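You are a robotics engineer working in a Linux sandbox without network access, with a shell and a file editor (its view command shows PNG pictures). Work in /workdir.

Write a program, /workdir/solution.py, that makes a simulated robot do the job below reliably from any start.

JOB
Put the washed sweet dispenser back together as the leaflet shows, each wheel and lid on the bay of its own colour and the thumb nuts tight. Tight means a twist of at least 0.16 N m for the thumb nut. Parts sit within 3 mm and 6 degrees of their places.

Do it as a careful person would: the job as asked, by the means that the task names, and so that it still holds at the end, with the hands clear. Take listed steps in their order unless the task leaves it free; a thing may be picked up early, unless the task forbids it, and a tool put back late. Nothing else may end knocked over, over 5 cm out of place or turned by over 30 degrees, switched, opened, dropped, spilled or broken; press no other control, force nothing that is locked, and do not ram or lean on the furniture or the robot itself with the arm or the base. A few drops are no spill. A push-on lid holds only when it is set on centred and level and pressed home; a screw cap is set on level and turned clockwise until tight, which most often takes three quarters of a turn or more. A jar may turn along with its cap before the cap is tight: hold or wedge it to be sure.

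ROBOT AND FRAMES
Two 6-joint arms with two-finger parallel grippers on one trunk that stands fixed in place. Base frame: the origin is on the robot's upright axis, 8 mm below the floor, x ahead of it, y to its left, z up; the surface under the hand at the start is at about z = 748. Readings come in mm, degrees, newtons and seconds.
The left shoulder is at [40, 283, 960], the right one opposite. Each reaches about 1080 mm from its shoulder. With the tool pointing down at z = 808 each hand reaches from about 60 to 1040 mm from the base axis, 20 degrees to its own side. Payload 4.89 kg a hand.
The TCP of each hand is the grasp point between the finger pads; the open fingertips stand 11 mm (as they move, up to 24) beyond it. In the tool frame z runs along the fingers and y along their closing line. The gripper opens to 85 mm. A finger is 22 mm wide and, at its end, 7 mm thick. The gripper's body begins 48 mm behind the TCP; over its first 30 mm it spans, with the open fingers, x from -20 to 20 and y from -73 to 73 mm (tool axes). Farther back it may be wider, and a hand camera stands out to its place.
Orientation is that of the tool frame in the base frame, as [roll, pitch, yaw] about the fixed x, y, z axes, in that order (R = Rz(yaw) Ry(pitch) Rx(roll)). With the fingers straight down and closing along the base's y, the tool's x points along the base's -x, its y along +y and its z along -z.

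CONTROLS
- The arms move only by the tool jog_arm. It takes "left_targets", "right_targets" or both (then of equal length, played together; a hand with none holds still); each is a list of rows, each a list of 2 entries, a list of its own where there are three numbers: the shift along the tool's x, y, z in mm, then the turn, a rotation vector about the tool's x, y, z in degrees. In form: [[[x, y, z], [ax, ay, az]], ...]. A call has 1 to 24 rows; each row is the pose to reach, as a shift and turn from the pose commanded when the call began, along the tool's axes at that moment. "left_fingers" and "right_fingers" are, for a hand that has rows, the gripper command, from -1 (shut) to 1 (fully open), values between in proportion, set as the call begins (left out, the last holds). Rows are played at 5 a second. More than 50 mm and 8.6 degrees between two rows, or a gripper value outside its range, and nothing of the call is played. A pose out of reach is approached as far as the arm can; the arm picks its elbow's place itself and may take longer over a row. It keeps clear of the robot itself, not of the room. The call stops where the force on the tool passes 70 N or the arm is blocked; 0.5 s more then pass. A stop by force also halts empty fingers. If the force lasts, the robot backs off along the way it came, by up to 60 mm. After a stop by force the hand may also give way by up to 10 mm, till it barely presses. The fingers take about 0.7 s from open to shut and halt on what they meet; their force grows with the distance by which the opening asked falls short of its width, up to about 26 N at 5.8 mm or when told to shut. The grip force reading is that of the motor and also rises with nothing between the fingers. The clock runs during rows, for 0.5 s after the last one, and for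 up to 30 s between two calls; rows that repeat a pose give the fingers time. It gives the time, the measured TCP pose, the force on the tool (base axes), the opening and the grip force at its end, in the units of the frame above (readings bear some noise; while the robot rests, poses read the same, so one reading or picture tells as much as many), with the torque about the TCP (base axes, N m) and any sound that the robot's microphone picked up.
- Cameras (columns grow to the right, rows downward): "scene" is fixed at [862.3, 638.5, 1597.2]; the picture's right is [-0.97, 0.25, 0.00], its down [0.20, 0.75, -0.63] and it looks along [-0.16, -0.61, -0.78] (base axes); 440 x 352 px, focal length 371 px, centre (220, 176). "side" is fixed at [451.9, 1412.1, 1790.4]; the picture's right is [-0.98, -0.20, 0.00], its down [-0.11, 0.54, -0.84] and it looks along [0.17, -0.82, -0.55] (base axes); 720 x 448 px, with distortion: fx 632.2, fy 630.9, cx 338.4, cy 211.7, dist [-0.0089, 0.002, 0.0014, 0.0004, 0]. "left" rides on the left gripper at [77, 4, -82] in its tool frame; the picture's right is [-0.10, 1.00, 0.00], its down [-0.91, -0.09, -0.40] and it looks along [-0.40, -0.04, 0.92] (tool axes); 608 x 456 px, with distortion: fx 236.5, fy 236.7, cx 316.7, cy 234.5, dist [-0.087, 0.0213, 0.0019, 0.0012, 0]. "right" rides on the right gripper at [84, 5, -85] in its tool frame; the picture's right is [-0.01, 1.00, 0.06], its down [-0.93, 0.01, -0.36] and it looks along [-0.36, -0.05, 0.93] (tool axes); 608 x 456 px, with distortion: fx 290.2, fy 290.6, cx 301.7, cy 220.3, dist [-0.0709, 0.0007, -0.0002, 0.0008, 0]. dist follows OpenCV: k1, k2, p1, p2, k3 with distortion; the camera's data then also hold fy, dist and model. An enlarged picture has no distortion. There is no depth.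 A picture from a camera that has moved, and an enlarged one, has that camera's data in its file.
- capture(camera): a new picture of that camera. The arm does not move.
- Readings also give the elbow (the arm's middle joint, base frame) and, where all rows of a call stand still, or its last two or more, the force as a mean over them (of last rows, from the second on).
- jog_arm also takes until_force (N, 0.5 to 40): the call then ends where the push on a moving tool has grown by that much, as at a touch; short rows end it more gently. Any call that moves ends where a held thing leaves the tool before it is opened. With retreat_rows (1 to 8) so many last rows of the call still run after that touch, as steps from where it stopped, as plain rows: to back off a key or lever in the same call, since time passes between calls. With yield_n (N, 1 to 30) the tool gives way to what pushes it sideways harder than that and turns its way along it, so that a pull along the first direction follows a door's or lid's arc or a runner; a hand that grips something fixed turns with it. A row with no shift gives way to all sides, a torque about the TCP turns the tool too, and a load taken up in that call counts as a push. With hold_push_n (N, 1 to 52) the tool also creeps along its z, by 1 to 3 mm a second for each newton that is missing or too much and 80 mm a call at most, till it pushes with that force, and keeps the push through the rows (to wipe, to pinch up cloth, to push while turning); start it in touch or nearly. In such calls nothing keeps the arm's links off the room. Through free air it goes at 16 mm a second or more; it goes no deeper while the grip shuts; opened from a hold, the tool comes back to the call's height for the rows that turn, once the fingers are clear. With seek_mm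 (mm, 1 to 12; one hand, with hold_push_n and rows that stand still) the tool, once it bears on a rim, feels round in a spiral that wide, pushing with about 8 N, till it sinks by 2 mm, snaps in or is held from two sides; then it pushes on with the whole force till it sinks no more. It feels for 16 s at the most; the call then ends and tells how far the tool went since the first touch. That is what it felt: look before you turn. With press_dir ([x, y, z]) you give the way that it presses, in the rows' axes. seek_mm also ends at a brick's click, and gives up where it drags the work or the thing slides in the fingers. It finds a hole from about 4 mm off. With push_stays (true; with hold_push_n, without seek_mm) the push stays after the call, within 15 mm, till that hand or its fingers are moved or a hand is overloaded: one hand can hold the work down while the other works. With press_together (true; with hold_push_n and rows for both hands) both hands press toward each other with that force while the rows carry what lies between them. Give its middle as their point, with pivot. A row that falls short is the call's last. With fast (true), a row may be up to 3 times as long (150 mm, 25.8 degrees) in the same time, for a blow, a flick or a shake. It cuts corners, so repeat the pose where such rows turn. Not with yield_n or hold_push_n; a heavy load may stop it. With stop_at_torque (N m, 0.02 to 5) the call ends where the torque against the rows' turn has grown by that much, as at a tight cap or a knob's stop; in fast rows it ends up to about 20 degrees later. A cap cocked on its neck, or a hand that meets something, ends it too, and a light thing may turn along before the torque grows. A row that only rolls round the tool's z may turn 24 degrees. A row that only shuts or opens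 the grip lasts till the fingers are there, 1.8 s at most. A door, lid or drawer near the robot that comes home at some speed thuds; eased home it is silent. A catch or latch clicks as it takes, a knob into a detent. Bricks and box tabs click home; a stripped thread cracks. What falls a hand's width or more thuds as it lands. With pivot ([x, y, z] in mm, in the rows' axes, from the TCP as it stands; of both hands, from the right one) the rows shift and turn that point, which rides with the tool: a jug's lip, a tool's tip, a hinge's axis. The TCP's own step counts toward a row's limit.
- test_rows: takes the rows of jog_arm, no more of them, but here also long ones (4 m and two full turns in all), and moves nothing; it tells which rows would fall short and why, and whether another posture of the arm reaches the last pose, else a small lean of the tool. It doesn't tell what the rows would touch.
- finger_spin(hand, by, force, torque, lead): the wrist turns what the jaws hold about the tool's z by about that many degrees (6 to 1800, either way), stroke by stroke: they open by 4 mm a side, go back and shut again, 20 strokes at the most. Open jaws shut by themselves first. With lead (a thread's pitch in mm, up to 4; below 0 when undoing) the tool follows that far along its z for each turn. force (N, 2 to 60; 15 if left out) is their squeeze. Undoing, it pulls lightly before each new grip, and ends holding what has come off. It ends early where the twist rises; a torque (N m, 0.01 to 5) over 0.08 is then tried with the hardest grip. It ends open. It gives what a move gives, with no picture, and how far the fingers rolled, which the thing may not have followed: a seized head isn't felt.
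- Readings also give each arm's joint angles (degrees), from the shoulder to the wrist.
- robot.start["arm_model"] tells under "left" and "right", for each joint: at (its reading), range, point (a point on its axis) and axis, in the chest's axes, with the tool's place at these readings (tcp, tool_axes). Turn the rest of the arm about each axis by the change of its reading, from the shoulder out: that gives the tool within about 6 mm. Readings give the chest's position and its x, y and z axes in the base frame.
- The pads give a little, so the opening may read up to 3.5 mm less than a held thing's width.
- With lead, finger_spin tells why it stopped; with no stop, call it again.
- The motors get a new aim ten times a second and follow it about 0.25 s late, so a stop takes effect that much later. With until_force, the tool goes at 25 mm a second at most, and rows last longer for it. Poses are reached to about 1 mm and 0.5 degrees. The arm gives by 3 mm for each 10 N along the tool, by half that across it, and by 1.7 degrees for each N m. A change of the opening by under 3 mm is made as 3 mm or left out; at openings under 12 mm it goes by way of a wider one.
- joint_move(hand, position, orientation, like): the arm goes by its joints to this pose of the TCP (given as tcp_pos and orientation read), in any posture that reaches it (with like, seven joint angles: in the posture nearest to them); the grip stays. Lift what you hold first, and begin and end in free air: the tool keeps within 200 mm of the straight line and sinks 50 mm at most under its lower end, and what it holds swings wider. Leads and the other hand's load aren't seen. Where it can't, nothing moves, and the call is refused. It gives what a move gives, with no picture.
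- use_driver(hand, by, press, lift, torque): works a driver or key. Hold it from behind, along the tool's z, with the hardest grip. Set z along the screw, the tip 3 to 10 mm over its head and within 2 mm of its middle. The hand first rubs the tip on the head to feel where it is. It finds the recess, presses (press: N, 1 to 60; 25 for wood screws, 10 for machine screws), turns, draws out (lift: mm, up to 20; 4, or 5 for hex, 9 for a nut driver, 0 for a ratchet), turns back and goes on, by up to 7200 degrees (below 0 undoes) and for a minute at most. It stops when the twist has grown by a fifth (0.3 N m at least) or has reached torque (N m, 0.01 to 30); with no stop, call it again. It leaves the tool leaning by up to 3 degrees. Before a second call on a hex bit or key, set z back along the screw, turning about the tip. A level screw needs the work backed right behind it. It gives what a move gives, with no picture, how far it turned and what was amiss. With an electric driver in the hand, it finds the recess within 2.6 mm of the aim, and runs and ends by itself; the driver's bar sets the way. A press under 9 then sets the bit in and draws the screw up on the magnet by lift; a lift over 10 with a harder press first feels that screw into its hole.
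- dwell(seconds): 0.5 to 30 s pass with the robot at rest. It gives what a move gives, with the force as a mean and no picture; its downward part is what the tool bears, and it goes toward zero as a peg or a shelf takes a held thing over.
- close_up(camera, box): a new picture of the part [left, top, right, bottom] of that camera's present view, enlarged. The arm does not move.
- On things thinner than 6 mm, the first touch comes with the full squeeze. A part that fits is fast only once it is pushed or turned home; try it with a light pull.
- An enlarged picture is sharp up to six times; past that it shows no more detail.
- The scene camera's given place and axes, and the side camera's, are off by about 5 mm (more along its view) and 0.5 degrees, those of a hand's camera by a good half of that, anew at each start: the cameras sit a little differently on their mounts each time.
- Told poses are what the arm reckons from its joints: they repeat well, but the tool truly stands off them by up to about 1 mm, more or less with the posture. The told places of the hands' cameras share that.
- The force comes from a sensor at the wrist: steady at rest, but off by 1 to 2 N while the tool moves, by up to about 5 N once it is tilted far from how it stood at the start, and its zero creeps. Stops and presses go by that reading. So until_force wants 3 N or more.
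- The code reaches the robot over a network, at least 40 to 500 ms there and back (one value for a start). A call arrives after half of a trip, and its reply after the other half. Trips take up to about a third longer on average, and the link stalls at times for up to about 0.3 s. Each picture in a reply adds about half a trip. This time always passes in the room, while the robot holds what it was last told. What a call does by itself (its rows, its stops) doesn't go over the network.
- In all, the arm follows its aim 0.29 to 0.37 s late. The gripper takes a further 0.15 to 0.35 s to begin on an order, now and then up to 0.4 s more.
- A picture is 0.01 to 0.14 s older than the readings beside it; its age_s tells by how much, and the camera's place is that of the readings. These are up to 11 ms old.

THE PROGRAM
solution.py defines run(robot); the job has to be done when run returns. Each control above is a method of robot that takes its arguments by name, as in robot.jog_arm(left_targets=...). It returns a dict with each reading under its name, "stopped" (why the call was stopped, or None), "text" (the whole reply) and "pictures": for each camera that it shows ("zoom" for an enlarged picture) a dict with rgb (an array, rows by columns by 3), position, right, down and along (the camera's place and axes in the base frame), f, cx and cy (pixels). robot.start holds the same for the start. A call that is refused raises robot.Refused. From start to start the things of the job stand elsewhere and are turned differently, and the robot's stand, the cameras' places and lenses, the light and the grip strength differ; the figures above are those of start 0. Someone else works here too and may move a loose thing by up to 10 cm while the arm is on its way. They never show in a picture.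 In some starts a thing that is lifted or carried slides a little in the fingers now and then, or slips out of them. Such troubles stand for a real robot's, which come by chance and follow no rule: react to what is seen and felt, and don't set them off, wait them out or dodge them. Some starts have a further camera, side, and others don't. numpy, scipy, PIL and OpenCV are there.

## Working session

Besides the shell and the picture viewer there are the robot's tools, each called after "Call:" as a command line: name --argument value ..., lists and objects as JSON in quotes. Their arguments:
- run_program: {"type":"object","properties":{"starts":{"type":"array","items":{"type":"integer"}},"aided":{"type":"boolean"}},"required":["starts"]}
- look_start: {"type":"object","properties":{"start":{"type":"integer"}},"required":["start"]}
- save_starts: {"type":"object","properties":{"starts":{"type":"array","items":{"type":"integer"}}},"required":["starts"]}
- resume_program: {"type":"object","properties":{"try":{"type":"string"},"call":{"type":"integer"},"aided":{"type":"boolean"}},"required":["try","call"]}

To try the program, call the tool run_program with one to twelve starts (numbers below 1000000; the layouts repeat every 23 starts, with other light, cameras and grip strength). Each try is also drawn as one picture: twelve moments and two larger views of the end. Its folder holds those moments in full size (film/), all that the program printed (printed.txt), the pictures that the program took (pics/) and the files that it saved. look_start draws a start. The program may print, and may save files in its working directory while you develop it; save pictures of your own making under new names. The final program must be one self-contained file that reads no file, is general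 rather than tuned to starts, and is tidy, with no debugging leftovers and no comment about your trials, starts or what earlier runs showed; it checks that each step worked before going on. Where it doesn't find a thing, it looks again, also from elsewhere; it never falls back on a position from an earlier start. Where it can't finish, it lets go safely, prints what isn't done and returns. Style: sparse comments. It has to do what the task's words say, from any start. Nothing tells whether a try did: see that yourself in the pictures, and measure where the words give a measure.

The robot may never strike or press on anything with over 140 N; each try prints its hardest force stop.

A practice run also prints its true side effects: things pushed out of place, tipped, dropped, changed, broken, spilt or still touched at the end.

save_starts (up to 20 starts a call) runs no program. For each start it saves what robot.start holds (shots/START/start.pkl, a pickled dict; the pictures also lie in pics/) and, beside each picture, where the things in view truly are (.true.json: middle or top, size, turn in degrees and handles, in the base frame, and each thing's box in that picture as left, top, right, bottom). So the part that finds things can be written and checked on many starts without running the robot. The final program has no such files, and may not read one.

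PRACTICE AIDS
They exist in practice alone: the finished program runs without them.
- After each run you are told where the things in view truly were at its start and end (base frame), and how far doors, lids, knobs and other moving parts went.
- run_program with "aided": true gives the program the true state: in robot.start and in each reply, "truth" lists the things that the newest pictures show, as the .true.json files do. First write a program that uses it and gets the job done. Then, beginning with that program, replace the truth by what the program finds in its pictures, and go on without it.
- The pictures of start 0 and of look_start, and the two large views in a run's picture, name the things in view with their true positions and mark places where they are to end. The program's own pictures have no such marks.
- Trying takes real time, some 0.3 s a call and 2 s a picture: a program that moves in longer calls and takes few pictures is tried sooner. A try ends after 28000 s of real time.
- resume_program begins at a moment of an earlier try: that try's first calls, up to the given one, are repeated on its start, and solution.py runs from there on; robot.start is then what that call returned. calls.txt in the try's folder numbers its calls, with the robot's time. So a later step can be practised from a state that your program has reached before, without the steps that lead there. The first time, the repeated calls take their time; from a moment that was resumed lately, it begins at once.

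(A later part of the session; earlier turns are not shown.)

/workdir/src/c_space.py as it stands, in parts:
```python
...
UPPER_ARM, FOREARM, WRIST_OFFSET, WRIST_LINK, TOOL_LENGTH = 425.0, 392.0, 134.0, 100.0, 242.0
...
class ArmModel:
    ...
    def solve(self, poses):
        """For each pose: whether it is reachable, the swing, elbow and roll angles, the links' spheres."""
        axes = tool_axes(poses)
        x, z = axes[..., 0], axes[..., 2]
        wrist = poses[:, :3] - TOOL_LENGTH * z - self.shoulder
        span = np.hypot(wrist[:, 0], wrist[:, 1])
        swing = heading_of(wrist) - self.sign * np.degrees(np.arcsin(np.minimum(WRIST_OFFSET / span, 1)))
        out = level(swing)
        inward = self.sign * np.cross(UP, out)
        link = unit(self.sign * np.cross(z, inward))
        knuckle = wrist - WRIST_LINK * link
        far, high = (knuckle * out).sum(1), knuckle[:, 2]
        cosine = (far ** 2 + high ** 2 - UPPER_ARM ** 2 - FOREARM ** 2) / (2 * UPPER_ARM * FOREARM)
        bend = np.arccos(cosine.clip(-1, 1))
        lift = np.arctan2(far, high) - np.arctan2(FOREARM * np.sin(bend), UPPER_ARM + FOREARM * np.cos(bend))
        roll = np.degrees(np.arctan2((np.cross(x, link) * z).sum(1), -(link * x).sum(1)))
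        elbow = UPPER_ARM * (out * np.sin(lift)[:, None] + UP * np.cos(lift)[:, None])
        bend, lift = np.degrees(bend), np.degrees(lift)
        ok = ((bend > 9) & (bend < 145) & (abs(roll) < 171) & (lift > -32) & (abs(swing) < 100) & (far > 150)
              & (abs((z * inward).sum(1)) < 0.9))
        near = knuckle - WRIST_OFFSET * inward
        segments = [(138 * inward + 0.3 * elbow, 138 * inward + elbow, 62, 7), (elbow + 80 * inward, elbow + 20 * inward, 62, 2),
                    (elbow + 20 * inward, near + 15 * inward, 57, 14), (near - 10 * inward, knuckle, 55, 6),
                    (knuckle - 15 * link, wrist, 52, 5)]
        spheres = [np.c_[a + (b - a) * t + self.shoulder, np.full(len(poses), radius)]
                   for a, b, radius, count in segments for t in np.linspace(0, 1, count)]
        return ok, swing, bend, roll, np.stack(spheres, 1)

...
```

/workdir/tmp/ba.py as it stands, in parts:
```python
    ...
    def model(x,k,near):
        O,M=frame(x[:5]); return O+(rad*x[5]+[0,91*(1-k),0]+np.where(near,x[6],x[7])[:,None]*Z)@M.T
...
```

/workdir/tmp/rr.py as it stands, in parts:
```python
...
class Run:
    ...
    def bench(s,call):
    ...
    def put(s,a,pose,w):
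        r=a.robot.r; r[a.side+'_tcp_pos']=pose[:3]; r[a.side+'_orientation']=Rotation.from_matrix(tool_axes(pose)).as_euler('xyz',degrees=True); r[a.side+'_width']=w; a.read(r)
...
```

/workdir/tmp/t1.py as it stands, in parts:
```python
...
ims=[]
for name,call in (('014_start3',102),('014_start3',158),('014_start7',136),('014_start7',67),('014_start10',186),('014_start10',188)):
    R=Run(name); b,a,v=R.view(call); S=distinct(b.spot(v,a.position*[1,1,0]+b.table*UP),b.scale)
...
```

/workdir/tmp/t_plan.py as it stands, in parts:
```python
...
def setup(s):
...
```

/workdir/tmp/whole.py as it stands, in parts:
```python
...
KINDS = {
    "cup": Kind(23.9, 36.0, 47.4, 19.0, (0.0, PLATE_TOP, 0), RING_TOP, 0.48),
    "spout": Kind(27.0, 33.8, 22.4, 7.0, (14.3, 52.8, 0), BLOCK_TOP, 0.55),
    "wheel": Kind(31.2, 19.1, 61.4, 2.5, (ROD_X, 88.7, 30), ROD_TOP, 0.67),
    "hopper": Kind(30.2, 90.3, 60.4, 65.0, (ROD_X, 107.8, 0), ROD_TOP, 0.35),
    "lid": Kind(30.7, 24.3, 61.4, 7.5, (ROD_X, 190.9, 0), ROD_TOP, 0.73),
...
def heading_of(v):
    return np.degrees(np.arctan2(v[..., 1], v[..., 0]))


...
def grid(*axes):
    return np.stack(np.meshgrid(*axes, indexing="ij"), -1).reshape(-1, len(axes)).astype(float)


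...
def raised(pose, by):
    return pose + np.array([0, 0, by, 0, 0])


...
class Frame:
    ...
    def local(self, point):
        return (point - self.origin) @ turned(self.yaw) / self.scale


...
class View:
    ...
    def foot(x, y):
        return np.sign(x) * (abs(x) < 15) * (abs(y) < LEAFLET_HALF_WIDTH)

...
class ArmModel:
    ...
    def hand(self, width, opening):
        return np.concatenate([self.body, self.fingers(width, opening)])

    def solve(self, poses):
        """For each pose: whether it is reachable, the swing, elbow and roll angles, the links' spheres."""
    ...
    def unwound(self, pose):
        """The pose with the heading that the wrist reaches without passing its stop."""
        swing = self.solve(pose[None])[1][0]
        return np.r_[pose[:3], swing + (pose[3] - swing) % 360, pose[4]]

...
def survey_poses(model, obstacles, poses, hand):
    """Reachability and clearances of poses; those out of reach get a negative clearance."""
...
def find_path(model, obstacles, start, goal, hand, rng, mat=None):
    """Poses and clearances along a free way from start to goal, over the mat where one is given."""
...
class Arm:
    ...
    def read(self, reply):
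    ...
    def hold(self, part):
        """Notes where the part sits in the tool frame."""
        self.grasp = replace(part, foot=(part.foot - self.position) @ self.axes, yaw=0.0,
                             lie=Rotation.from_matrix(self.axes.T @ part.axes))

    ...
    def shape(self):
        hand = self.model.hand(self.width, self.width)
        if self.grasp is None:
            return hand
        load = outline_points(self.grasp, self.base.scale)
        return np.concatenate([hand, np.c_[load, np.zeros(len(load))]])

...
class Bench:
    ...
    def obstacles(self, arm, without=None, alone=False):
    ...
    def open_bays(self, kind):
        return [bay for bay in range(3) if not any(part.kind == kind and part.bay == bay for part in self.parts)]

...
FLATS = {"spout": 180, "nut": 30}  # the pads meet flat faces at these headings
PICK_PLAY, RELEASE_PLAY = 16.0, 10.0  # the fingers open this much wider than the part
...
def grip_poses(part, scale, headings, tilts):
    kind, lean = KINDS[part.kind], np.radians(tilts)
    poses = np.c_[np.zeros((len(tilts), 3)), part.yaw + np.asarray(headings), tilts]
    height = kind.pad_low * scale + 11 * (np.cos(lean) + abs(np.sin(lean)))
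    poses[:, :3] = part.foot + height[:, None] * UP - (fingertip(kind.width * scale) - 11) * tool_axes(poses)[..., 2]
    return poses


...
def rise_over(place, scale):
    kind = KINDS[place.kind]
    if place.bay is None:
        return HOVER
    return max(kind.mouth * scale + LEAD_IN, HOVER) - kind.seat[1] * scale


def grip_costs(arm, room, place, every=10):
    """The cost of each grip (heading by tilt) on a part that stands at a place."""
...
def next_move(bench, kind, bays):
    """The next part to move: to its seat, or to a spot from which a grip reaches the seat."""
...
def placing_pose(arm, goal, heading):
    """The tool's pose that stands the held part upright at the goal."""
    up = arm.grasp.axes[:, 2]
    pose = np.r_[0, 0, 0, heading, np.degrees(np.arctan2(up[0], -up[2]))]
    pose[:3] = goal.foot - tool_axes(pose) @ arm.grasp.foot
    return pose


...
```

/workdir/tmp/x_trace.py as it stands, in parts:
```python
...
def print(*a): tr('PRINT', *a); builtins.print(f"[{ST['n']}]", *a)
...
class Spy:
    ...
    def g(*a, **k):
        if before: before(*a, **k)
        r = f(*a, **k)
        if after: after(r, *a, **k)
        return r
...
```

View /workdir/tmp/o.png

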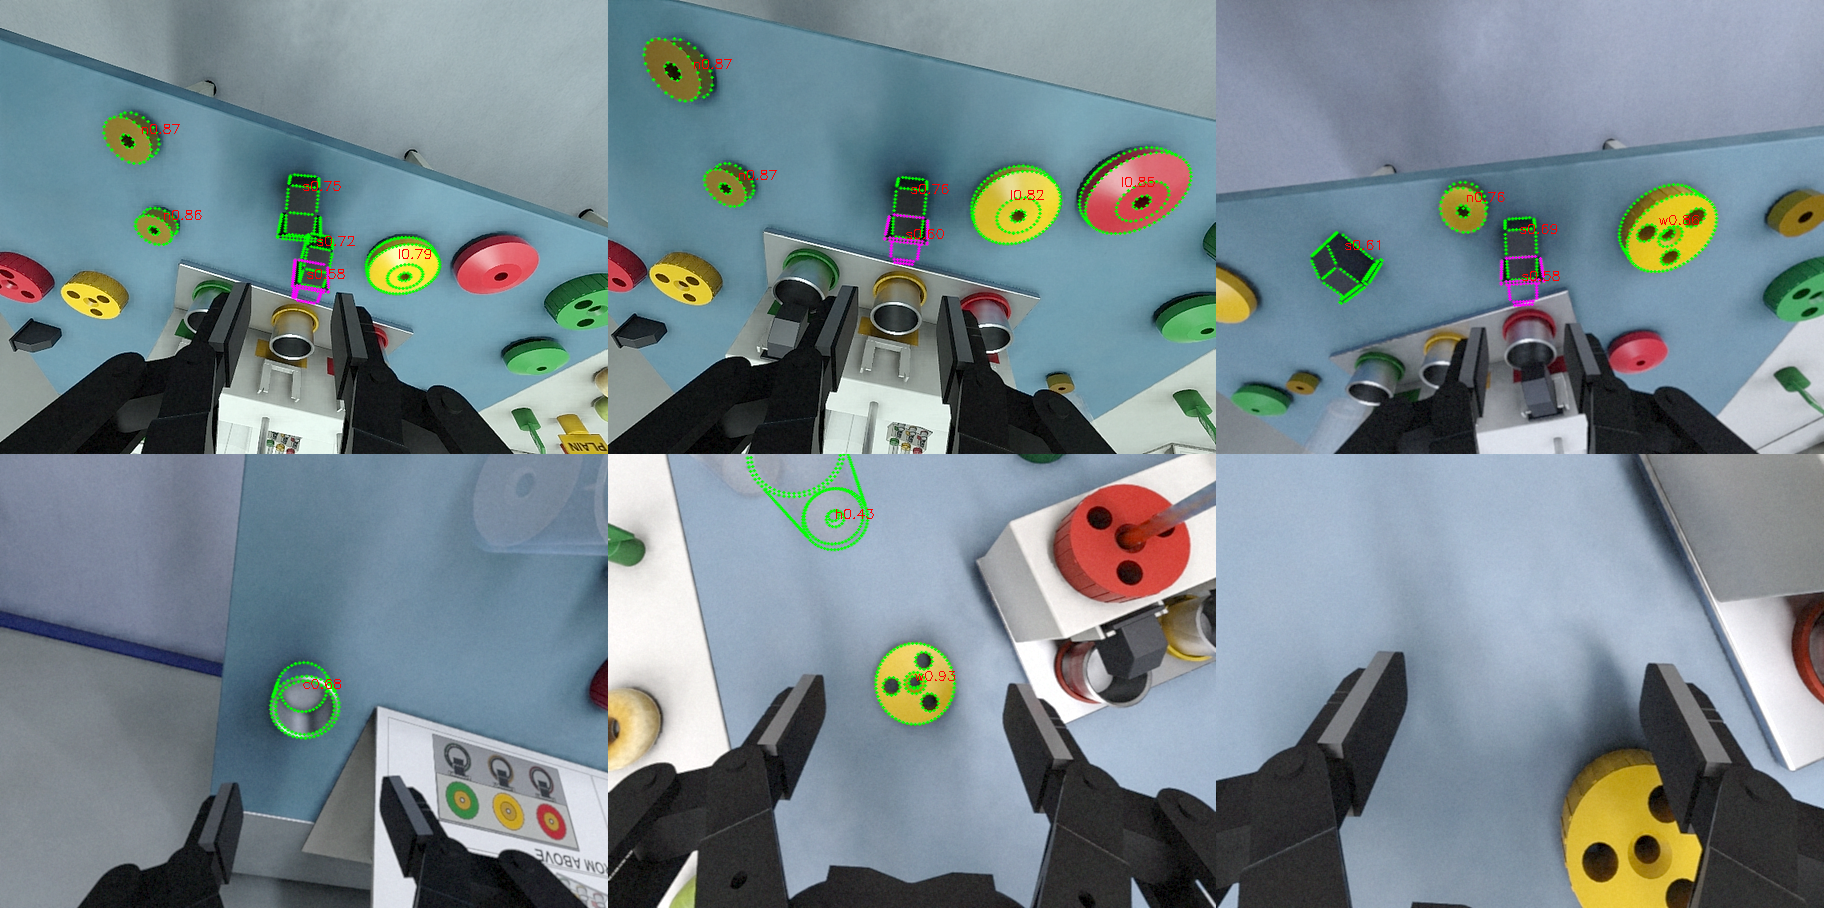

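```bash
cd /workdir && cat > tmp/t2.py <<'E'
from rr import *
from t_plan import setup
def names(b): return ['floor','other','wall','shelf','nleaf']+[f'clut{i}' for i in range(len(b.clutter))]+['leaflet','plate','block']+['rail','rod']*3+[p.kind for p in b.parts]+['self']
def why(b,p,every,tilts=np.arange(-60,85,6.)):
    print(p.kind,p.foot,'yaw',round(p.yaw),'mat',b.mat.local(p.foot),'leaf',b.leaflet.local(p.foot),'base',b.base.local(p.foot))
    for a in b.arms:
        print(' ',a.side,'dist',np.linalg.norm((p.foot-a.model.shoulder)[:2]).round(),'dir',heading_of(p.foot-a.model.shoulder).round())
        room=b.obstacles(a,alone=True); w=KINDS[p.kind].width*b.scale; h,t=grid(np.arange(0,360,every),tilts).T; P=grip_poses(p,b.scale,h,t); hand=a.model.hand(w,w+PICK_PLAY)
        G=[survey_poses(a.model,room,raised(P,up),hand)[0] for up in(0,40,100)]
        for i in np.argsort(-np.minimum(G[0].min(1),G[1].min(1)))[:4]:
            if G[0][i].min()>-90: print('    h',round((h[i]+p.yaw)%360),'t',t[i],[(round(g[i].min()),names(b)[g[i].argmin()]) for g in G])
R=Run('014_start13'); b=R.bench(251); why(b,[p for p in b.parts if p.kind=='hopper' and p.bay is None][0],10)
for s,kind in((0,'spout'),(1,'spout'),(14,'spout'),(5,'cup')):
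    r,b=setup(s); print('== start',s)
    if kind=='spout': b.parts=[p for p in b.parts if p.kind!='cup']
    for p in b.parts:
        if p.kind==kind and all(np.isinf(grip_costs(a,b.obstacles(a,alone=True),p,FLATS.get(kind,10)).min()) for a in b.arms): why(b,p,FLATS.get(kind,10))
E
python3 tmp/t2.py; python3 - <<'E'
import cv2,numpy as np
ims=[cv2.resize(cv2.imread(f'/workdir/shots/{s}/pics/'+[f for f in __import__('os').listdir(f'/workdir/shots/{s}/pics') if f.endswith('scene.png')][0]),None,fx=1.4,fy=1.4,interpolation=cv2.INTER_CUBIC) for s in (13,0,1,14,5,7)]
cv2.imwrite('/workdir/tmp/o.png',np.vstack([np.hstack(ims[:3]),np.hstack(ims[3:])]))
E
```

```text
hopper [1076.06 -319.98  741.43] yaw 0 mat [178.99 314.     0.  ] leaf [ 12.51 321.49   0.  ] base [313.54 333.89   0.  ]
  right dist 1021.0 dir 6.0
    h 330 t 42.0 [(5, 'leaflet'), (21, 'leaflet'), (40, 'other')]
    h 150 t -42.0 [(5, 'leaflet'), (21, 'leaflet'), (40, 'other')]
    h 150 t -36.0 [(4, 'leaflet'), (21, 'leaflet'), (-99, 'floor')]
    h 330 t 36.0 [(4, 'leaflet'), (21, 'leaflet'), (-99, 'floor')]
  left dist 1257.0 dir -36.0
== start 0
spout [ 919.61 -117.26  748.11] yaw 107 mat [ 64.86 -73.51   0.  ] leaf [-133.54  -90.67    0.  ] base [178.57 -69.39   0.  ]
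  right dist 912.0 dir 19.0
    h 107 t 6.0 [(4, 'rod'), (14, 'hopper'), (-99, 'floor')]
    h 287 t -6.0 [(4, 'rod'), (14, 'hopper'), (-99, 'floor')]
    h 287 t -12.0 [(3, 'hopper'), (10, 'hopper'), (-99, 'floor')]
    h 107 t 12.0 [(3, 'hopper'), (10, 'hopper'), (-99, 'floor')]
  left dist 1014.0 dir -32.0
    h 107 t -54.0 [(-31, 'rod'), (-31, 'rod'), (-15, 'rod')]
    h 287 t 54.0 [(-31, 'rod'), (-31, 'rod'), (-15, 'rod')]
    h 287 t 60.0 [(-32, 'block'), (-28, 'rod'), (-27, 'rod')]
    h 107 t -60.0 [(-32, 'block'), (-28, 'block'), (-27, 'rod')]
== start 1
spout [1000.52 -348.71  743.89] yaw 254 mat [ 46.81 313.89   0.  ] leaf [-125.34  317.72    0.  ] base [167.62 325.08   0.  ]
  right dist 943.0 dir 4.0
    h 254 t -18.0 [(-26, 'leaflet'), (-9, 'leaflet'), (-99, 'floor')]
    h 74 t 18.0 [(-26, 'leaflet'), (-9, 'leaflet'), (-99, 'floor')]
    h 74 t 24.0 [(-49, 'leaflet'), (-32, 'leaflet'), (15, 'leaflet')]
    h 254 t -24.0 [(-49, 'leaflet'), (-32, 'leaflet'), (15, 'leaflet')]
  left dist 1215.0 dir -39.0
== start 14
spout [953.41  51.06 746.  ] yaw 116 mat [90.95 22.51  0.  ] leaf [-95.27  70.09   0.  ] base [192.84  38.47   0.  ]
  right dist 1010.0 dir 28.0
  left dist 966.0 dir -22.0
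    h 296 t 30.0 [(-1, 'block'), (12, 'rod'), (37, 'rod')]
    h 296 t 36.0 [(-7, 'block'), (17, 'block'), (31, 'rod')]
    h 116 t -36.0 [(-10, 'block'), (-6, 'block'), (31, 'rod')]
    h 116 t -30.0 [(-13, 'block'), (5, 'block'), (37, 'rod')]
== start 5
cup [1077.  -173.   734.6] yaw 149 mat [209.31 234.51   0.  ] leaf [  3.93 277.99   0.  ] base [344.25 283.81   0.  ]
  right dist 1046.0 dir 14.0
    h 349 t 42.0 [(-22, 'leaflet'), (-5, 'leaflet'), (20, 'leaflet')]
    h 349 t 48.0 [(-26, 'leaflet'), (-9, 'leaflet'), (17, 'leaflet')]
    h 169 t -42.0 [(-28, 'hopper'), (-6, 'hopper'), (20, 'leaflet')]
    h 169 t -48.0 [(-28, 'hopper'), (-28, 'hopper'), (17, 'leaflet')]
  left dist 1177.0 dir -30.0
```

View /workdir/tmp/o.png

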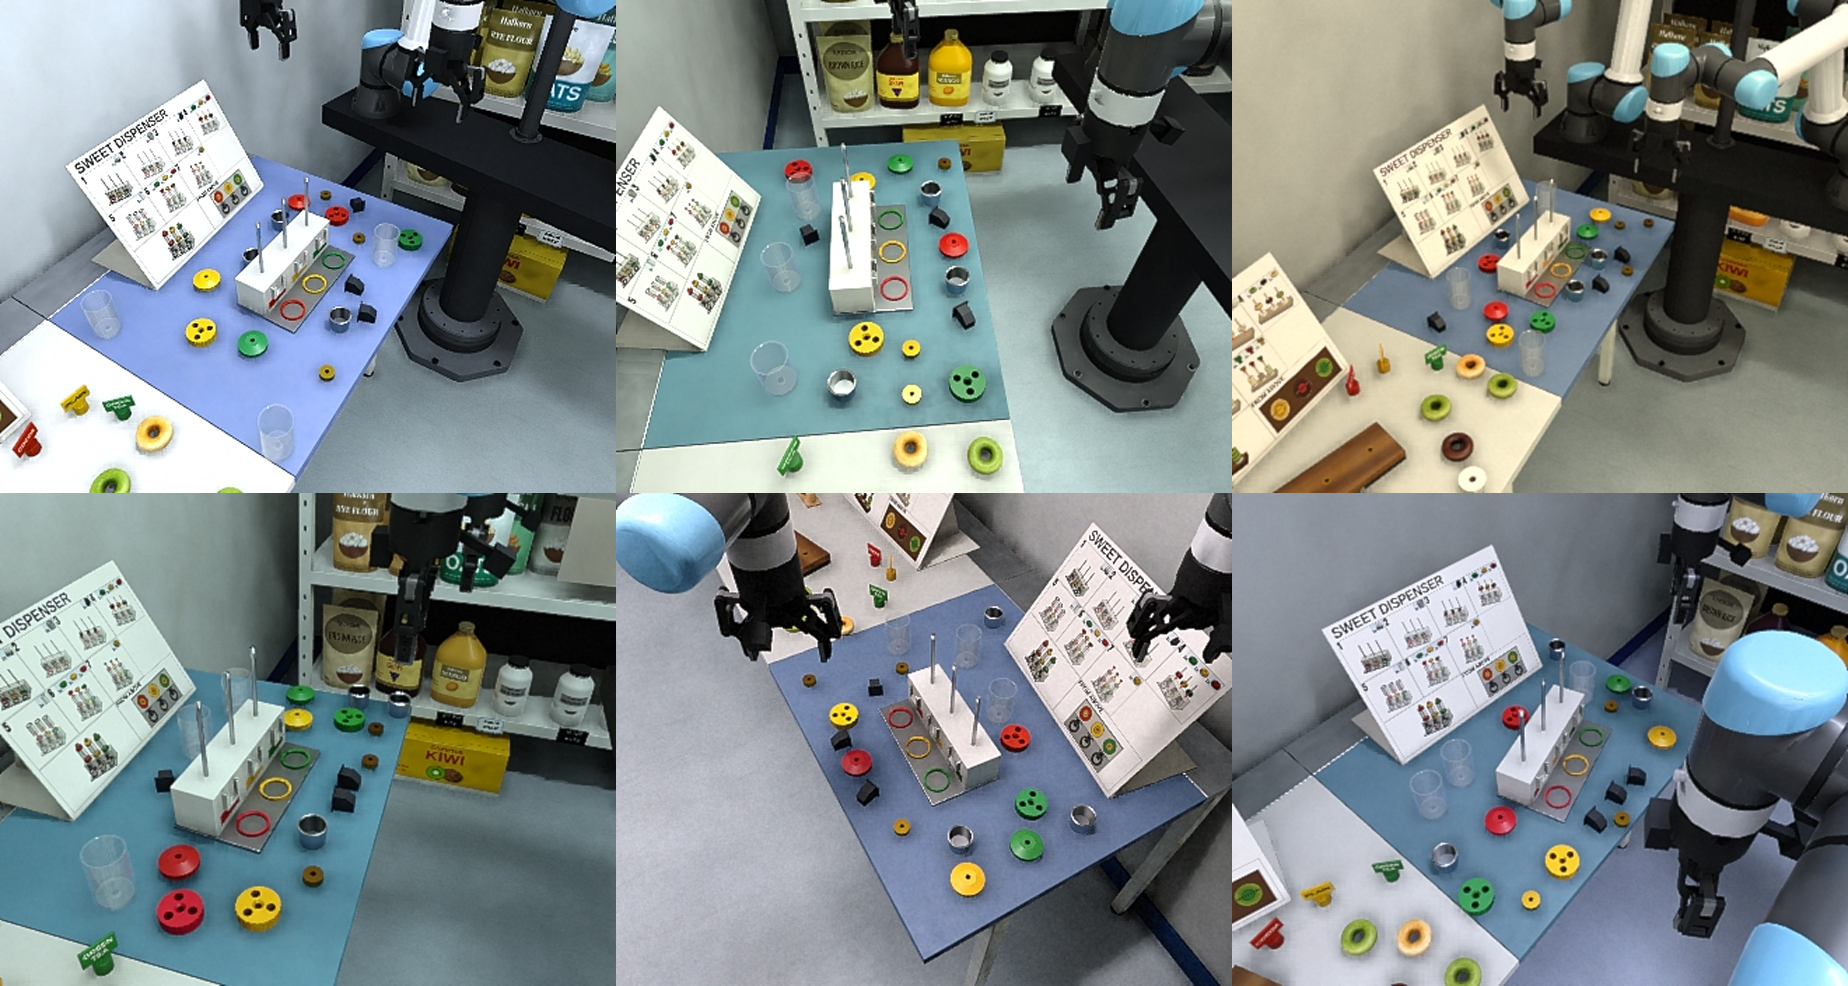

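```bash
cd /workdir && python3 - <<'E'
s=open('src/c_space.py').read()
old=s[s.index("        near = knuckle - WRIST_OFFSET * inward"):s.index("        spheres = [np.c_[a + (b - a)")]
new='''        near = knuckle - 127 * inward
        segments = [(138 * inward + 0.3 * elbow, 138 * inward + elbow, 62, 7), (elbow + 140 * inward, elbow + 25 * inward, 62, 3),
                    (elbow + 7 * inward, near, 43, 14), (near - 20 * inward, knuckle, 44, 6),
                    (knuckle - 10 * link, wrist + 10 * link, 44, 5)]
'''
s=s.replace(old,new).replace(":23,",":24,").replace("(bend > 9)","(bend > 7)")
open('src/c_space.py','w').write(s)
E
cat > tmp/t2.py <<'E'
from rr import *
from t_plan import setup
def names(b): return ['floor','other','wall','shelf','nleaf']+[f'clut{i}' for i in range(len(b.clutter))]+['leaflet','plate','block']+['rail','rod']*3+[p.kind for p in b.parts]+['self']
def why(b,p,every,tilts=np.arange(-60,85,3.)):
    print(p.kind,p.foot,'yaw',round(p.yaw),'leaflet',b.leaflet.scale)
    keep=b.parts
    for a in b.arms:
      for parts,up in(([q for q in keep if q is not p],0),([q for q in keep if q is not p],KINDS[p.kind].height-KINDS[p.kind].pad_low-17),([],0)):
        b.parts=parts
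        room=b.obstacles(a,alone=True); w=KINDS[p.kind].width*b.scale; h,t=grid(np.arange(0,360,5),tilts).T; P=raised(grip_poses(p,b.scale,h,t),up); hand=a.model.hand(w,w+PICK_PLAY)
        G=[survey_poses(a.model,room,raised(P,up),hand)[0] for up in(0,30)]
        o=[f'h{h[i]:.0f}({(h[i]+p.yaw)%360:.0f}) t{t[i]:.0f} {G[0][i].min():.0f}{names(b)[G[0][i].argmin()]}' for i in np.argsort(-np.minimum(G[0].min(1),G[1].min(1)))[:5] if G[0][i].min()>-10]
        if o: print(' ',a.side,len(parts),round(up),' | '.join(o))
    b.parts=keep
R=Run('014_start13'); b=R.bench(251); why(b,[p for p in b.parts if p.kind=='hopper' and p.bay is None][0],10)
for s,kind in((0,'spout'),(1,'spout'),(14,'spout'),(5,'cup')):
    r,b=setup(s); print('== start',s)
    if kind=='spout': b.parts=[p for p in b.parts if p.kind!='cup']
    why(b,max([p for p in b.parts if p.kind==kind],key=lambda p:p.foot[0]),10)
E
python3 tmp/t2.py; grep -rh "leant" runs/*/printed.txt | cut -c1-300 | head -3
```

```text
hopper [1076.06 -319.98  741.43] yaw 0 leaflet 1.06
  right 17 0 h325(325) t42 22leaflet | h145(145) t-42 22leaflet | h145(145) t-39 22leaflet | h325(325) t39 22leaflet | h325(325) t45 14hopper
  right 17 8 h325(325) t39 25leaflet | h145(145) t-39 25leaflet | h145(145) t-42 25hopper | h325(325) t42 25hopper | h150(150) t-39 16leaflet
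  right 0 0 h320(320) t45 31rod | h140(140) t-45 31rod | h140(140) t-48 25rod | h320(320) t48 25rod | h325(325) t45 22leaflet
== start 0
spout [ 919.61 -117.26  748.11] yaw 107 leaflet 0.99
  right 13 0 h180(287) t-6 10hopper | h0(107) t6 10hopper | h185(292) t-6 9hopper | h5(112) t6 9hopper | h355(102) t6 9block
  right 13 10 h185(292) t-3 13hopper | h5(112) t3 13hopper | h190(297) t0 12rod | h10(117) t0 12rod | h175(282) t-6 12block
  right 0 0 h355(102) t45 13floor | h175(282) t-45 13floor | h170(277) t-45 13floor | h350(97) t45 13floor | h175(282) t-42 13floor
  left 13 10 h185(292) t30 -8block | h190(297) t30 -9rod
== start 1
spout [1000.52 -348.71  743.89] yaw 254 leaflet 1.06
  right 14 0 h35(289) t45 13clut10 | h75(329) t18 13floor | h80(334) t18 13floor | h70(324) t15 13floor | h75(329) t15 13floor
  right 14 10 h80(334) t15 22floor | h85(339) t15 22floor | h75(329) t15 22floor | h130(24) t12 22floor | h85(339) t12 22floor
  right 0 0 h40(294) t45 13floor | h220(114) t-45 13floor | h40(294) t42 13floor | h215(109) t-42 13floor | h40(294) t48 13floor
== start 14
spout [953.41  51.06 746.  ] yaw 116 leaflet 1.07
  right 12 0 h280(36) t27 -9rod
  right 12 10 h275(31) t27 -7rod | h275(31) t30 -8rod | h280(36) t27 -9rod | h125(241) t-42 -9rod
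  right 0 0 h330(86) t54 14floor | h330(86) t57 13floor | h330(86) t60 13floor | h330(86) t63 13floor | h325(81) t42 9block
  left 12 0 h150(266) t48 12block | h150(266) t51 12block | h330(86) t-48 12floor | h150(266) t54 12block | h150(266) t57 12block
  left 12 10 h155(271) t33 13block | h335(91) t-33 13block | h160(276) t27 12block | h340(96) t-27 12block | h150(266) t48 12block
  left 0 0 h150(266) t48 12block | h150(266) t51 12block | h330(86) t-48 12floor | h150(266) t54 12block | h150(266) t57 12block
== start 5
cup [1077.  -173.   734.6] yaw 149 leaflet 1.08
  right 17 0 h195(344) t45 -9hopper
  right 17 0 h195(344) t45 -9hopper
  right 0 0 h15(164) t-45 -4leaflet | h195(344) t45 -4leaflet | h195(344) t48 -6leaflet | h15(164) t-48 -6leaflet | h15(164) t-51 -8leaflet
   TEXT time_s: 235.2 | right_tcp_pos: [882.3, -275.0, 816.8] | right_orientation: [180.0, 0.3, -127.0] | right_contact_force: [0.7, 0.0, -0.2] | right_wrist_torque: [0.01, 0.11, -0.01] | right_width: 0.0 | right_gripper_force: 22.1 | right joints allow a turn about the tool's z of: [220.0, -120.0] 
```

```bash
cd /workdir && grep -A12 "MOVE wheel" runs/014_start7/trace.txt | cut -c1-130 | tail -14; cat > tmp/t3.py <<'E'
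from rr import *
def names(b): return ['floor','other','wall','shelf','nleaf']+[f'clut{i}' for i in range(len(b.clutter))]+['leaflet','plate','block']+['rail','rod']*3+[p.kind for p in b.parts]+['self']
R=Run('014_start7'); c=[r[1] for r in R.rec if r[0]=='move'][-1]; b=R.bench(c); b.busy=b.arms[0]
m=next_move(b,'wheel',b.open_bays('wheel')); print(c,m.part,m.goal,m.grip,m.tilt,m.cost); a=m.arm
g=grip_poses(m.part,b.scale,[m.grip],[m.tilt])[0]; R.put(a,g,62); a.hold(m.part); b.parts.remove(m.part); R.put(a,raised(g,100),62)
goal=raised(placing_pose(a,m.goal,m.goal.yaw+m.grip),rise_over(m.goal,b.scale)); room=b.obstacles(a); room.floor+=84
for p in(a.pose,goal):
    G,bend,roll=survey_poses(a.model,room,p[None],a.shape()); print(a.model.unwound(p),G.min(),names(b)[G.argmin()],bend,roll,a.model.solve(p[None])[1])
for k in range(3):
    t=time.time()
    try: L=find_path(a.model,room,a.pose,goal,a.shape(),b.rng,b.mat); print([l[0][-1] for l in L])
    except Trouble as e: print(e)
    print(time.time()-t)
E
python3 tmp/t3.py
```

```text
[202 546s] MOVE wheel green [ 756.8 -107.6  732.3] -> 2 [ 656.3 -538.8  822.2] right grip 240.0 tilt 54.0 cost 12
[203 553s]    jog_arm r [ 661.2 -269.2  899.8] F [-0.6  0.2 -0.1] w 78.4 right joints allow a turn about the tool's z of: [230.0, 
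[204 558s]    jog_arm r [ 750.1 -105.1  855. ] F [ 0.1 -0.4 -0.1] w 78.4 right joints allow a turn about the tool's z of: [320.0, 
[206 564s]    jog_arm r [ 751.1 -104.7  783.2] F [ 0.4 -0.4  0. ] w 78.1 right joints allow a turn about the tool's z of: [320.0, 
[207 564s]   seen wheel 0.84 [0.5 0.3 0. ] err [ 0.3  0.7 -1. ] tilt 0 dyaw 0.3
[208 567s]    jog_arm r [ 750.9 -105.1  755. ] F [ 0.9 -0.6 -0.1] w 78.1 right joints allow a turn about the tool's z of: [320.0, 
[209 570s]    jog_arm r [ 750.8 -105.1  755.1] F [ 0.7 -0.8 -0.3] w 62.4 right joints allow a turn about the tool's z of: [320.0, 
[210 571s]    jog_arm r [ 751.  -104.9  755.5] F [ 1.2 -0.7  1. ] w 62.4 right joints allow a turn about the tool's z of: [320.0, 
[211 574s]    jog_arm r [ 751.6 -105.4  854.4] F [ 0.  -0.3 -1.2] w 62.4 right joints allow a turn about the tool's z of: [320.0, 
[211 574s] PRINT Looking again: no free way for the arm.
[211 574s] PRINT Stopped: no free way for the arm.
[211 574s] PRINT off
    lower(bench, arm, goal, heading)
Still running in the background as job /tmp/bash_jobs.1000/78fdc9b5afec (pid 2447).
```

```bash
cd /workdir && kill -- -$(cat /tmp/bash_jobs.1000/78fdc9b5afec/pid); sed -i 's/^for k in range(3):/for k in range(int(sys.argv[1])):/' tmp/t3.py; timeout 100 python3 tmp/t3.py 0
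```

```text
202 Part(kind='wheel', foot=array([ 612.91, -196.22,  732.29]), yaw=np.float64(103.0519581765631), colour='yellow', score=np.float64(0.9216308824510983), bay=None, lie=Rotation.from_matrix(array([[ 1., -0.,  0.],
                            [ 0.,  1.,  0.],
                            [ 0.,  0.,  1.]]))) Part(kind='wheel', foot=array([ 684.01, -451.72,  822.17]), yaw=np.float64(492.35942944755607), colour=None, score=0.0, bay=1, lie=Rotation.from_matrix(array([[1., 0., 0.],
                            [0., 1., 0.],
                            [0., 0., 1.]]))) 230.0 60.0 12.189645610675484
[ 606.68 -193.05  853.88  333.05   60.  ] 15.999985585046261 floor [121.69] [-146.77] [25.7]
[ 677.03 -452.01 1005.42    2.36   60.  ] 20.438066482543945 rod [130.58] [165.62] [-24.79]
```

```bash
cd /workdir && for s in 2 10 11 13; do echo == $s; awk '/MOVE/{p=($0~/wheel|spout/)} p' runs/014_start$s/trace.txt | grep -E "MOVE|in hand|stopped|down" | sed 's/[a-z]* joints allow a turn[^|]*|\?//g; s/ (.* hand): the force.*//; s/jog_arm//' | awk '/MOVE/{if(n>1)printf "%s",buf; buf="";n=0} /in hand/{n++} {buf=buf $0 "\n"} END{if(n>1)printf "%s",buf}' | cut -c1-170; done; grep -h -A14 "MOVE wheel" runs/014_start{2,10,11,13}/trace.txt | grep -E "MOVE|in hand" | cut -c1-150
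```

```text
== 2
[99 246s] MOVE spout None [740.6  97.9 740.7] -> 0 [698.1 -55.1 794.7] left grip 180.0 tilt -12.0 cost 6
[109 266s]   in hand spout 0.45 [-0.7 -0.  -0.2] [-0.  -0.1 -0. ] err [-0.4  5.2 -0.9] tilt 1 dyaw -0.0
[113 273s]     l [697.1 -52.4 851. ] F [-0.1 -2.4  0.6] w 22.4  stopped in row 6
[115 275s]   in hand spout 0.44 [-0.  -0.   0.2] [ 0.  -0.1 -0. ] err [-1.2  4.6 -0.2] tilt 0 dyaw -0.5
[119 283s]     l [697.3 -52.5 850.5] F [ 0.8 -4.1 -0.5] w 22.4  stopped in row 6
[121 284s]   in hand spout 0.46 [-0.2 -0.  -0. ] [-0.  -0.3 -0. ] err [-0.9  4.7 -0.3] tilt 0 dyaw -0.1
[125 292s]     l [697.  -49.4 856. ] F [0.  0.3 1.4] w 22.4  stopped in row 5
[127 293s]   in hand spout 0.44 [-0.2  0.  -0.2] [ 0.  -0.4 -0. ] err [-0.1  4.7 -0.4] tilt 1 dyaw -0.1
[131 302s]     l [697.6 -53.3 827.9] F [ 0.4 -0.3  1.1] w 22.4  stopped in row 7
[131 302s]   down spout [ 1.3  0.  -0.4]
[133 305s] MOVE spout None [ 427.  -241.   740.7] -> 2 [518.5 -87.3 794.7] left grip 180.0 tilt -12.0 cost 7
[145 341s]   in hand spout 0.42 [-0.2 -0.  -0.3] [-0. -0. -0.] err [-0.5  5.1 -0.5] tilt 0 dyaw -0.0
[149 349s]     l [518.1 -85.  848.6] F [ 0.7 -4.5 -0.9] w 22.4  stopped in row 6
[151 351s]   in hand spout 0.41 [-0.   0.   0.2] [ 0.   0.2 -0. ] err [-1.1  4.7 -0.5] tilt 0 dyaw -0.0
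[155 358s]     l [517.8 -85.1 842.6] F [ 1.3 -3.9 -1.5] w 22.4  stopped in row 6
[157 360s]   in hand spout 0.43 [-0.2  0.   0. ] [ 0.  -0.2  0. ] err [-1.   4.4 -0.1] tilt 1 dyaw -0.1
[161 368s]     l [517.9 -81.4 854.9] F [-0.5  0.   0.2] w 22.4  stopped in row 5
[163 370s]   in hand spout 0.42 [ 0.2  0.  -0.3] [ 0.  -0.4  0. ] err [-0.4  4.5 -0.5] tilt 1 dyaw -0.0
[165 375s]     l [518.5 -86.5 826.7] F [-0.2  0.2  1.3] w 22.4  stopped in row 7
[165 375s]   down spout [ 1.5  0.3 -0.6]
[167 379s] MOVE spout None [ 352.2 -205.9  740.7] -> 1 [608.3 -71.2 794.7] left grip 180.0 tilt -12.0 cost 8
[179 413s]   in hand spout 0.39 [-0.  -0.  -0.3] [-0.   0.1 -0. ] err [-1.   4.4 -0.1] tilt 0 dyaw 0.6
[183 421s]     l [607.5 -68.6 843.7] F [ 0.9 -3.6 -1. ] w 22.4  stopped in row 6
[185 423s]   in hand spout 0.40 [ 0.1 -0.  -0.2] [-0.  -0.1 -0. ] err [-0.6  5.1 -0.2] tilt 0 dyaw 0.3
[189 430s]     l [607.7 -68.6 850.4] F [-0.4 -3.6 -0.5] w 22.4  stopped in row 6
[191 432s]   in hand spout 0.41 [-0.1  0.   0.5] [-0.  -0.1 -0. ] err [-0.9  4.7 -0.8] tilt 0 dyaw 0.3
[195 440s]     l [608.  -65.8 855.6] F [-0.6 -0.1  0.1] w 22.4  stopped in row 5
[197 442s]   in hand spout 0.41 [-0.2  0.  -0.4] [ 0.  -0.6 -0. ] err [-0.5  4.4 -0.2] tilt 1 dyaw 0.2
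[201 450s]     l [608.3 -70.  827.7] F [0.4 0.1 1.3] w 22.4  stopped in row 7
[201 450s]   down spout [ 1.7  0.2 -0.2]
== 10
[131 323s] MOVE spout None [654.4 146.6 741.1] -> 1 [658.4  24.5 790. ] right grip 180.0 tilt -12.0 cost 6
[141 343s]   in hand spout 0.37 [-1.3  0.   0.9] [-0.  -0.2 -0. ] err [-0.9  4.  -0.9] tilt 0 dyaw 0.4
[145 350s]     r [658.   28.5 843.3] F [ 0.4 -2.8 -0.7] w 20.5  stopped in row 6
[147 352s]   in hand spout 0.39 [-0.1  0.   0. ] [-0.  -0.1  0. ] err [-1.6  4.  -0.6] tilt 0 dyaw 0.4
[151 360s]     r [657.8  29.  843.4] F [ 0.9 -2.2 -0.3] w 20.5  stopped in row 6
[153 362s]   in hand spout 0.39 [ 0.1  0.  -0.1] [ 0. -0.  0.] err [-1.   3.9  0.1] tilt 1 dyaw 0.5
[157 369s]     r [658.   28.9 843.3] F [ 1.2 -2.6 -1.4] w 20.5  stopped in row 6
[159 371s]   in hand spout 0.39 [-0.1  0.   0.1] [-0.  -0.2  0. ] err [-1.3  4.  -0.4] tilt 0 dyaw 0.6
[163 379s]     r [657.9  26.9 822.6] F [0.6 0.4 1.4] w 20.5  stopped in row 7
[163 379s]   down spout [ 1.5  0.2 -0.3]
== 11
[99 278s] MOVE spout None [623.4  -5.  735.4] -> 2 [733.9  84.1 782.3] left grip 180.0 tilt -12.0 cost 8
[109 301s]   in hand spout 0.41 [-1.4  0.   0.9] [-0.   0.1 -0. ] err [-3.2  1.6 -0.8] tilt 0 dyaw -0.6
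[113 310s]     l [729.1  85.4 823.6] F [ 4.  -0.6 -0.7] w 19.6  stopped in row 7
[115 312s]   in hand spout 0.38 [-0.  -0.   0.2] [-0.  -0.1 -0. ] err [-3.   0.7  0.1] tilt 1 dyaw -0.5
[119 322s]     l [729.2  85.9 814.6] F [ 1.  -0.2  1.2] w 19.6  stopped in row 7
[119 322s]   down spout [ 0.4  0.4 -0.6]
[170 454s] MOVE wheel red [684.4 419.1 735.4] -> 0 [834.3 220.9 814.2] left grip 170.0 tilt 30.0 cost 8
[182 489s]   in hand wheel 0.85 [-0.1  0.  -0.1] [-0.   0.5  0. ] err [-0.3  0.7  0.8] tilt 0 dyaw -0.3
[186 498s]     l [832.2 224.8 960.2] F [ 0.1 -0.7 -0.6] w 53.6  stopped in row 5
[188 500s]   in hand wheel 0.84 [0.3 0.  0. ] [-0.  -1.6  0. ] err [0.2 0.3 0.9] tilt 2 dyaw -0.2
[192 513s]     l [831.6 225.4 840.6] F [-0.5 -0.8  1.1] w 53.6  stopped in row 16
[192 513s]   down wheel [ 0.5 -0.2  0.4]
[211 570s] MOVE wheel yellow [670.9 324.6 735.4] -> 1 [810.5 144.3 814.2] left grip 320.0 tilt 30.0 cost 11
[226 619s]   in hand wheel 0.84 [ 0.2 -0.  -0.4] [-0.   0.5  0. ] err [-0.5  0.9  0.9] tilt 0 dyaw -0.5
[230 628s]     l [806.  146.7 950.1] F [ 0.1  0.3 -1.1] w 53.6  stopped in row 6
[232 630s]   in hand wheel 0.82 [-0.3  0.   0.2] [ 0.  -1.3 -0. ] err [-0.6  0.3  0.2] tilt 2 dyaw -0.0
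[235 638s]     l [805.5 147.1 949.7] F [ 0.4 -0.2 -0.7] w 53.6  stopped in row 6
[237 640s]   in hand wheel 0.84 [ 0.1 -0.   0.1] [-0.  -0.8 -0. ] err [-0.1  0.4  0.5] tilt 2 dyaw -0.4
[241 653s]     l [804.9 147.2 840.4] F [ 0.9 -0.1  0.5] w 53.6  stopped in row 16
[241 653s]   down wheel [-0.3  0.   0.4]
== 13
[203 453s] MOVE wheel red [844.8 106.6 740.7] -> 0 [ 709.2 -117.1  831. ] left grip 190.0 tilt 54.0 cost 10
[214 482s]   in hand wheel 0.85 [ 0.8  0.  -0.8] [-0.  -0.5  0. ] err [0.6 1.4 0.6] tilt 1 dyaw 0.1
[220 499s] MOVE wheel green [ 613.3 -238.5  740.7] -> 2 [ 529.7 -150.1  830.4] right grip 50.0 tilt 60.0 cost 11
[234 536s]   in hand wheel 0.77 [ 0.9  0.  -0.8] [ 0.  -0.5 -0. ] err [-0.8  0.4  0.5] tilt 1 dyaw -0.5
[240 553s] MOVE wheel yellow [ 402.7 -117.2  740.7] -> 1 [ 619.4 -133.2  831. ] left grip 330.0 tilt 54.0 cost 13
[253 591s]   in hand wheel 0.86 [ 1.  -0.  -1.3] [ 0.  -0.1 -0. ] err [0.  1.2 0.6] tilt 0 dyaw 0.1
[165 382s] MOVE wheel red [937.8 155.8 741.1] -> 0 [753.6 -12.1 823.4] left grip 290.0 tilt 30.0 cost 10
[178 418s]   in hand wheel 0.83 [0.2 0.  0.4] [ 0.   0.7 -0. ] err [-0.6 -0.7  0.3] tilt 1 dyaw -0.3
[184 435s] MOVE wheel yellow [867.   48.6 741.1] -> 1 [672.5 -31.5 823.4] left grip 260.0 tilt 30.0 cost 12
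[208 483s] MOVE wheel yellow [832.4 111.  741.1] -> 1 [672.5 -31.5 823.4] left grip 320.0 tilt 30.0 cost 10
[221 525s]   in hand wheel 0.84 [ 0.3 -0.  -0.1] [0.  1.1 0. ] err [-0.4 -0.4  0.4] tilt 0 dyaw -0.1
[227 542s] MOVE wheel green [ 725.8 -148.   741.1] -> None [602.  153.4 741.1] right grip 130.0 tilt 12.0 cost 14
[240 576s]   in hand wheel 0.74 [ 0.4 -0.  -0.6] [-0.   0.2 -0. ] err [-0.2 -0.1  1. ] tilt 0 dyaw 0.1
[246 590s] MOVE wheel green [602.  153.4 741.1] -> 2 [590.6 -51.  823.2] right grip 230.0 tilt 54.0 cost 10
[256 614s]   in hand wheel 0.79 [ 0.2  0.  -0.3] [ 0.  0. -0.] err [-0.5  0.4  0.7] tilt 0 dyaw -0.5
[170 454s] MOVE wheel red [684.4 419.1 735.4] -> 0 [834.3 220.9 814.2] left grip 170.0 tilt 30.0 cost 8
[182 489s]   in hand wheel 0.85 [-0.1  0.  -0.1] [-0.   0.5  0. ] err [-0.3  0.7  0.8] tilt 0 dyaw -0.3
[194 518s] MOVE wheel green [916.   -4.2 735.4] -> 2 [787.2  67.1 813.8] right grip 60.0 tilt 30.0 cost 9
[207 555s]   in hand wheel 0.83 [-0.5 -0.   0.6] [-0.   0.8  0. ] err [ 0.4  0.  -0.4] tilt 0 dyaw -0.4
[211 570s] MOVE wheel yellow [670.9 324.6 735.4] -> 1 [810.5 144.3 814.2] left grip 320.0 tilt 30.0 cost 11
[226 619s]   in hand wheel 0.84 [ 0.2 -0.  -0.4] [-0.   0.5  0. ] err [-0.5  0.9  0.9] tilt 0 dyaw -0.5
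[145 406s] MOVE wheel green [458.3 -18.9 741.4] -> 2 [ 645.6 -175.7  824.3] right grip 10.0 tilt 30.0 cost 8
[155 430s]   in hand wheel 0.76 [ 0.3 -0.  -0.1] [-0.   0.3  0. ] err [-0.1  0.6 -0.5] tilt 0 dyaw 0.4
[161 449s] MOVE wheel red [ 504.7 -203.2  741.4] -> 0 [ 811.3 -144.5  824.3] right grip 210.0 tilt 30.0 cost 8
[173 486s]   in hand wheel 0.81 [ 0.1 -0.  -0.1] [ 0.   0.4 -0. ] err [-0.1 -0.  -0.2] tilt 0 dyaw 0.3
[179 505s] MOVE wheel yellow [ 960.7 -167.5  741.4] -> 1 [ 728.5 -160.1  824.3] right grip 10.0 tilt 30.0 cost 13
[191 548s]   in hand wheel 0.85 [ 0.2 -0.  -0.4] [ 0.  0. -0.] err [-0.4  0.4  0.2] tilt 0 dyaw -0.2
```

```bash
cd /workdir && grep -h "left the tool" runs/014*/trace.txt | cut -c1-420; grep -h -A3 "left the tool" runs/014*/trace.txt | cut -c1-100; grep -h -B1 "down spout" runs/014*/trace.txt | sed 's/[a-z]* joints allow a turn.*//' | grep -v "^--" | paste - - | cut -c1-150; for k in cup wheel hopper lid; do echo $k $(grep -h "down $k" runs/014*/trace.txt | sed 's/.*down [a-z]*//'); done; grep -h "seen" runs/014*/trace.txt | awk '{print $4,$5}' | sort | awk '{a[$1]=a[$1]" "$2} END{for(k in a)print k,a[k]}'
```

```text
[270 637s]    jog_arm r [ 968.2 -129.2  899.1] F [-0.1 -0.1 -0.9] w 7.2 right joints allow a turn about the tool's z of: [180.0, -160.0] | stopped in row 6 (right hand): the held thing left the tool; the commanded pose is now the measured one
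[270 637s]    jog_arm r [ 968.2 -129.2  899.1] F [-0.1 -0.1 -0.9] w 7.2 right joints allow a turn ab
[270 637s] PRINT Looking again: the hopper is not in the fingers.
[271 639s]    jog_arm r [ 968.3 -129.1  898.9] F [-0.7 -0.2 -0.8] w 16.8 right joints allow a turn a
[272 640s]    jog_arm r [ 968.3 -129.1  898.9] F [-0.7 -0.1 -0.7] w 16.8 right joints allow a turn a
[113 289s]    jog_arm r [738.5  48.8 822.9] F [ 0.1 -0.3  1.7] w 20.5 	[113 289s]   down spout [-0.2 -0.1  0. ]
[129 320s]    jog_arm r [577.2   8.7 823.3] F [ 0.2 -0.4  1.6] w 20.5 	[129 320s]   down spout [-0.5  0.7  0. ]
[163 379s]    jog_arm r [657.9  26.9 822.6] F [0.6 0.4 1.4] w 20.5 	[163 379s]   down spout [ 1.5  0.2 -0.3]
[119 322s]    jog_arm l [729.2  85.9 814.6] F [ 1.  -0.2  1.2] w 19.6 	[119 322s]   down spout [ 0.4  0.4 -0.6]
[135 359s]    jog_arm l [778.2 237.9 815. ] F [ 1.6 -0.5  1. ] w 19.6 	[135 359s]   down spout [ 0.5 -0.5 -1.1]
[151 405s]    jog_arm r [ 635.3 -184.3  768.6] F [-0.4  0.   0.7] w 20.0 	[151 405s]   down spout [ 0.1  0.  -1.4]
[168 450s]    jog_arm r [753.3 162.  815.3] F [-0.3  0.6  1. ] w 19.6 	[168 450s]   down spout [-0.6  0.4 -0.8]
[109 317s]    jog_arm r [ 633.8 -114.7  823.9] F [ 0.2 -0.3  1. ] w 20.6 	[109 317s]   down spout [ 0.2 -0.3 -0.6]
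[125 352s]    jog_arm r [800.3 -83.3 823.4] F [ 0.9 -0.1  1.7] w 20.6 	[125 352s]   down spout [ 0.1  0.5 -0.6]
[143 402s]    jog_arm r [716.5 -98.8 823.5] F [ 0.5 -0.8  0.3] w 20.6 	[143 402s]   down spout [ 0.3 -0.5 -0.8]
[131 302s]    jog_arm l [697.6 -53.3 827.9] F [ 0.4 -0.3  1.1] w 22.4 	[131 302s]   down spout [ 1.3  0.  -0.4]
[165 375s]    jog_arm l [518.5 -86.5 826.7] F [-0.2  0.2  1.3] w 22.4 	[165 375s]   down spout [ 1.5  0.3 -0.6]
[201 450s]    jog_arm l [608.3 -70.  827.7] F [0.4 0.1 1.3] w 22.4 	[201 450s]   down spout [ 1.7  0.2 -0.2]
[154 394s]    jog_arm r [ 599.4 -463.8  818.1] F [0.7 1.  0.5] w 21.6 	[154 394s]   down spout [0.2 0.1 0.2]
[132 367s]    jog_arm r [ 649.1 -344.3  819.2] F [-0.1  0.2  1.4] w 22.4 	[132 367s]   down spout [0.7 0.6 0.2]
[186 512s]    jog_arm r [ 593.4 -519.2  819.1] F [0.5 0.3 0.4] w 22.4 	[186 512s]   down spout [ 0.9 -0.3  0.2]
[200 542s]    jog_arm r [ 622.3 -432.3  818.8] F [0.5 0.5 0.8] w 22.4 	[200 542s]   down spout [0.2 0.  0.3]
cup [-0.5 0.6 -0.7] [-0.5 0.2 -0.5] [ 0.1 0.6 -0.7] [ 0.6 0.4 -1.3] [ 1.4 0.1 -1. ] [ 0.9 -0.1 -1. ] [ 0.1 0.2 -0.9] [ 0.3 0.1 -0.9] [-0.9 0.1 -0.5] [ 0.1 -0.5 -0.9] [ 0. -0.3 -0.1] [ 0.4 0.8 -0.2] [-0.1 -0.1 -1.1] [-1. -0. -0.6] [ 0.2 -0.4 -0.4] [0.5 0.1 0.3] [ 0.3 0.6 -0.1] [ 0.3 -0.2 -0.4]
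wheel [ 0.1 0. -0.2] [ 0.3 -0.1 0.1] [-0.2 -0.2 0.7] [-0.4 0.1 0.6] [ 0.5 -0.2 0.4] [-0.5 0.8 0. ] [-0.3 0. 0.4] [ 0.1 -0.5 0.9] [-0.2 0.7 0.6] [0.4 0.9 1.2] [0.5 0.4 1.2] [-0.6 -0.4 1.1] [0.9 0.2 0.8]
hopper [0.2 0.8 0.9] [ 0.6 -0. 0.4] [-1. 0.7 0.6] [-0.2 0.5 0.4] [-0.5 0.5 0.7] [ 0. -0.3 0.4] [-0.4 -0.5 0.4] [ 0.7 0.3 -2. ] [-0.2 -0.1 0.4] [ 0.2 -0.2 0.8] [-0.9 0.8 0.6]
lid [-0. 0.3 0.8] [-0.3 -0.3 0.5] [-0. 0.2 0.6] [ 0.7 -0.5 0.2] [-0.2 -0.4 0.3] [-0.3 0.1 -0. ] [-0.1 0.4 0.7] [-0.5 0.3 0.3] [0.3 0.4 0.8]
wheel  0.03 0.76 0.80 0.83 0.84 0.84 0.88 0.90 0.90 0.91 0.91 0.92 0.92 0.93 0.94
nut  0.71 0.77 0.78 0.83 0.84 0.84 0.85 0.86 0.90
hopper  0.40 0.42 0.50 0.51 0.51 0.55 0.57 0.57 0.58 0.59 0.61 0.61
lid  0.72 0.78 0.81 0.81 0.83 0.83 0.83 0.87 0.92
spout  0.60 0.68 0.69 0.69 0.70 0.70 0.72 0.72 0.76 0.77 0.77 0.79 0.80 0.82 0.83 0.85 0.87
cup  0.04 0.61 0.63 0.64 0.65 0.65 0.66 0.67 0.68 0.68 0.69 0.69 0.69 0.70 0.70 0.71 0.73 0.73 0.74
```

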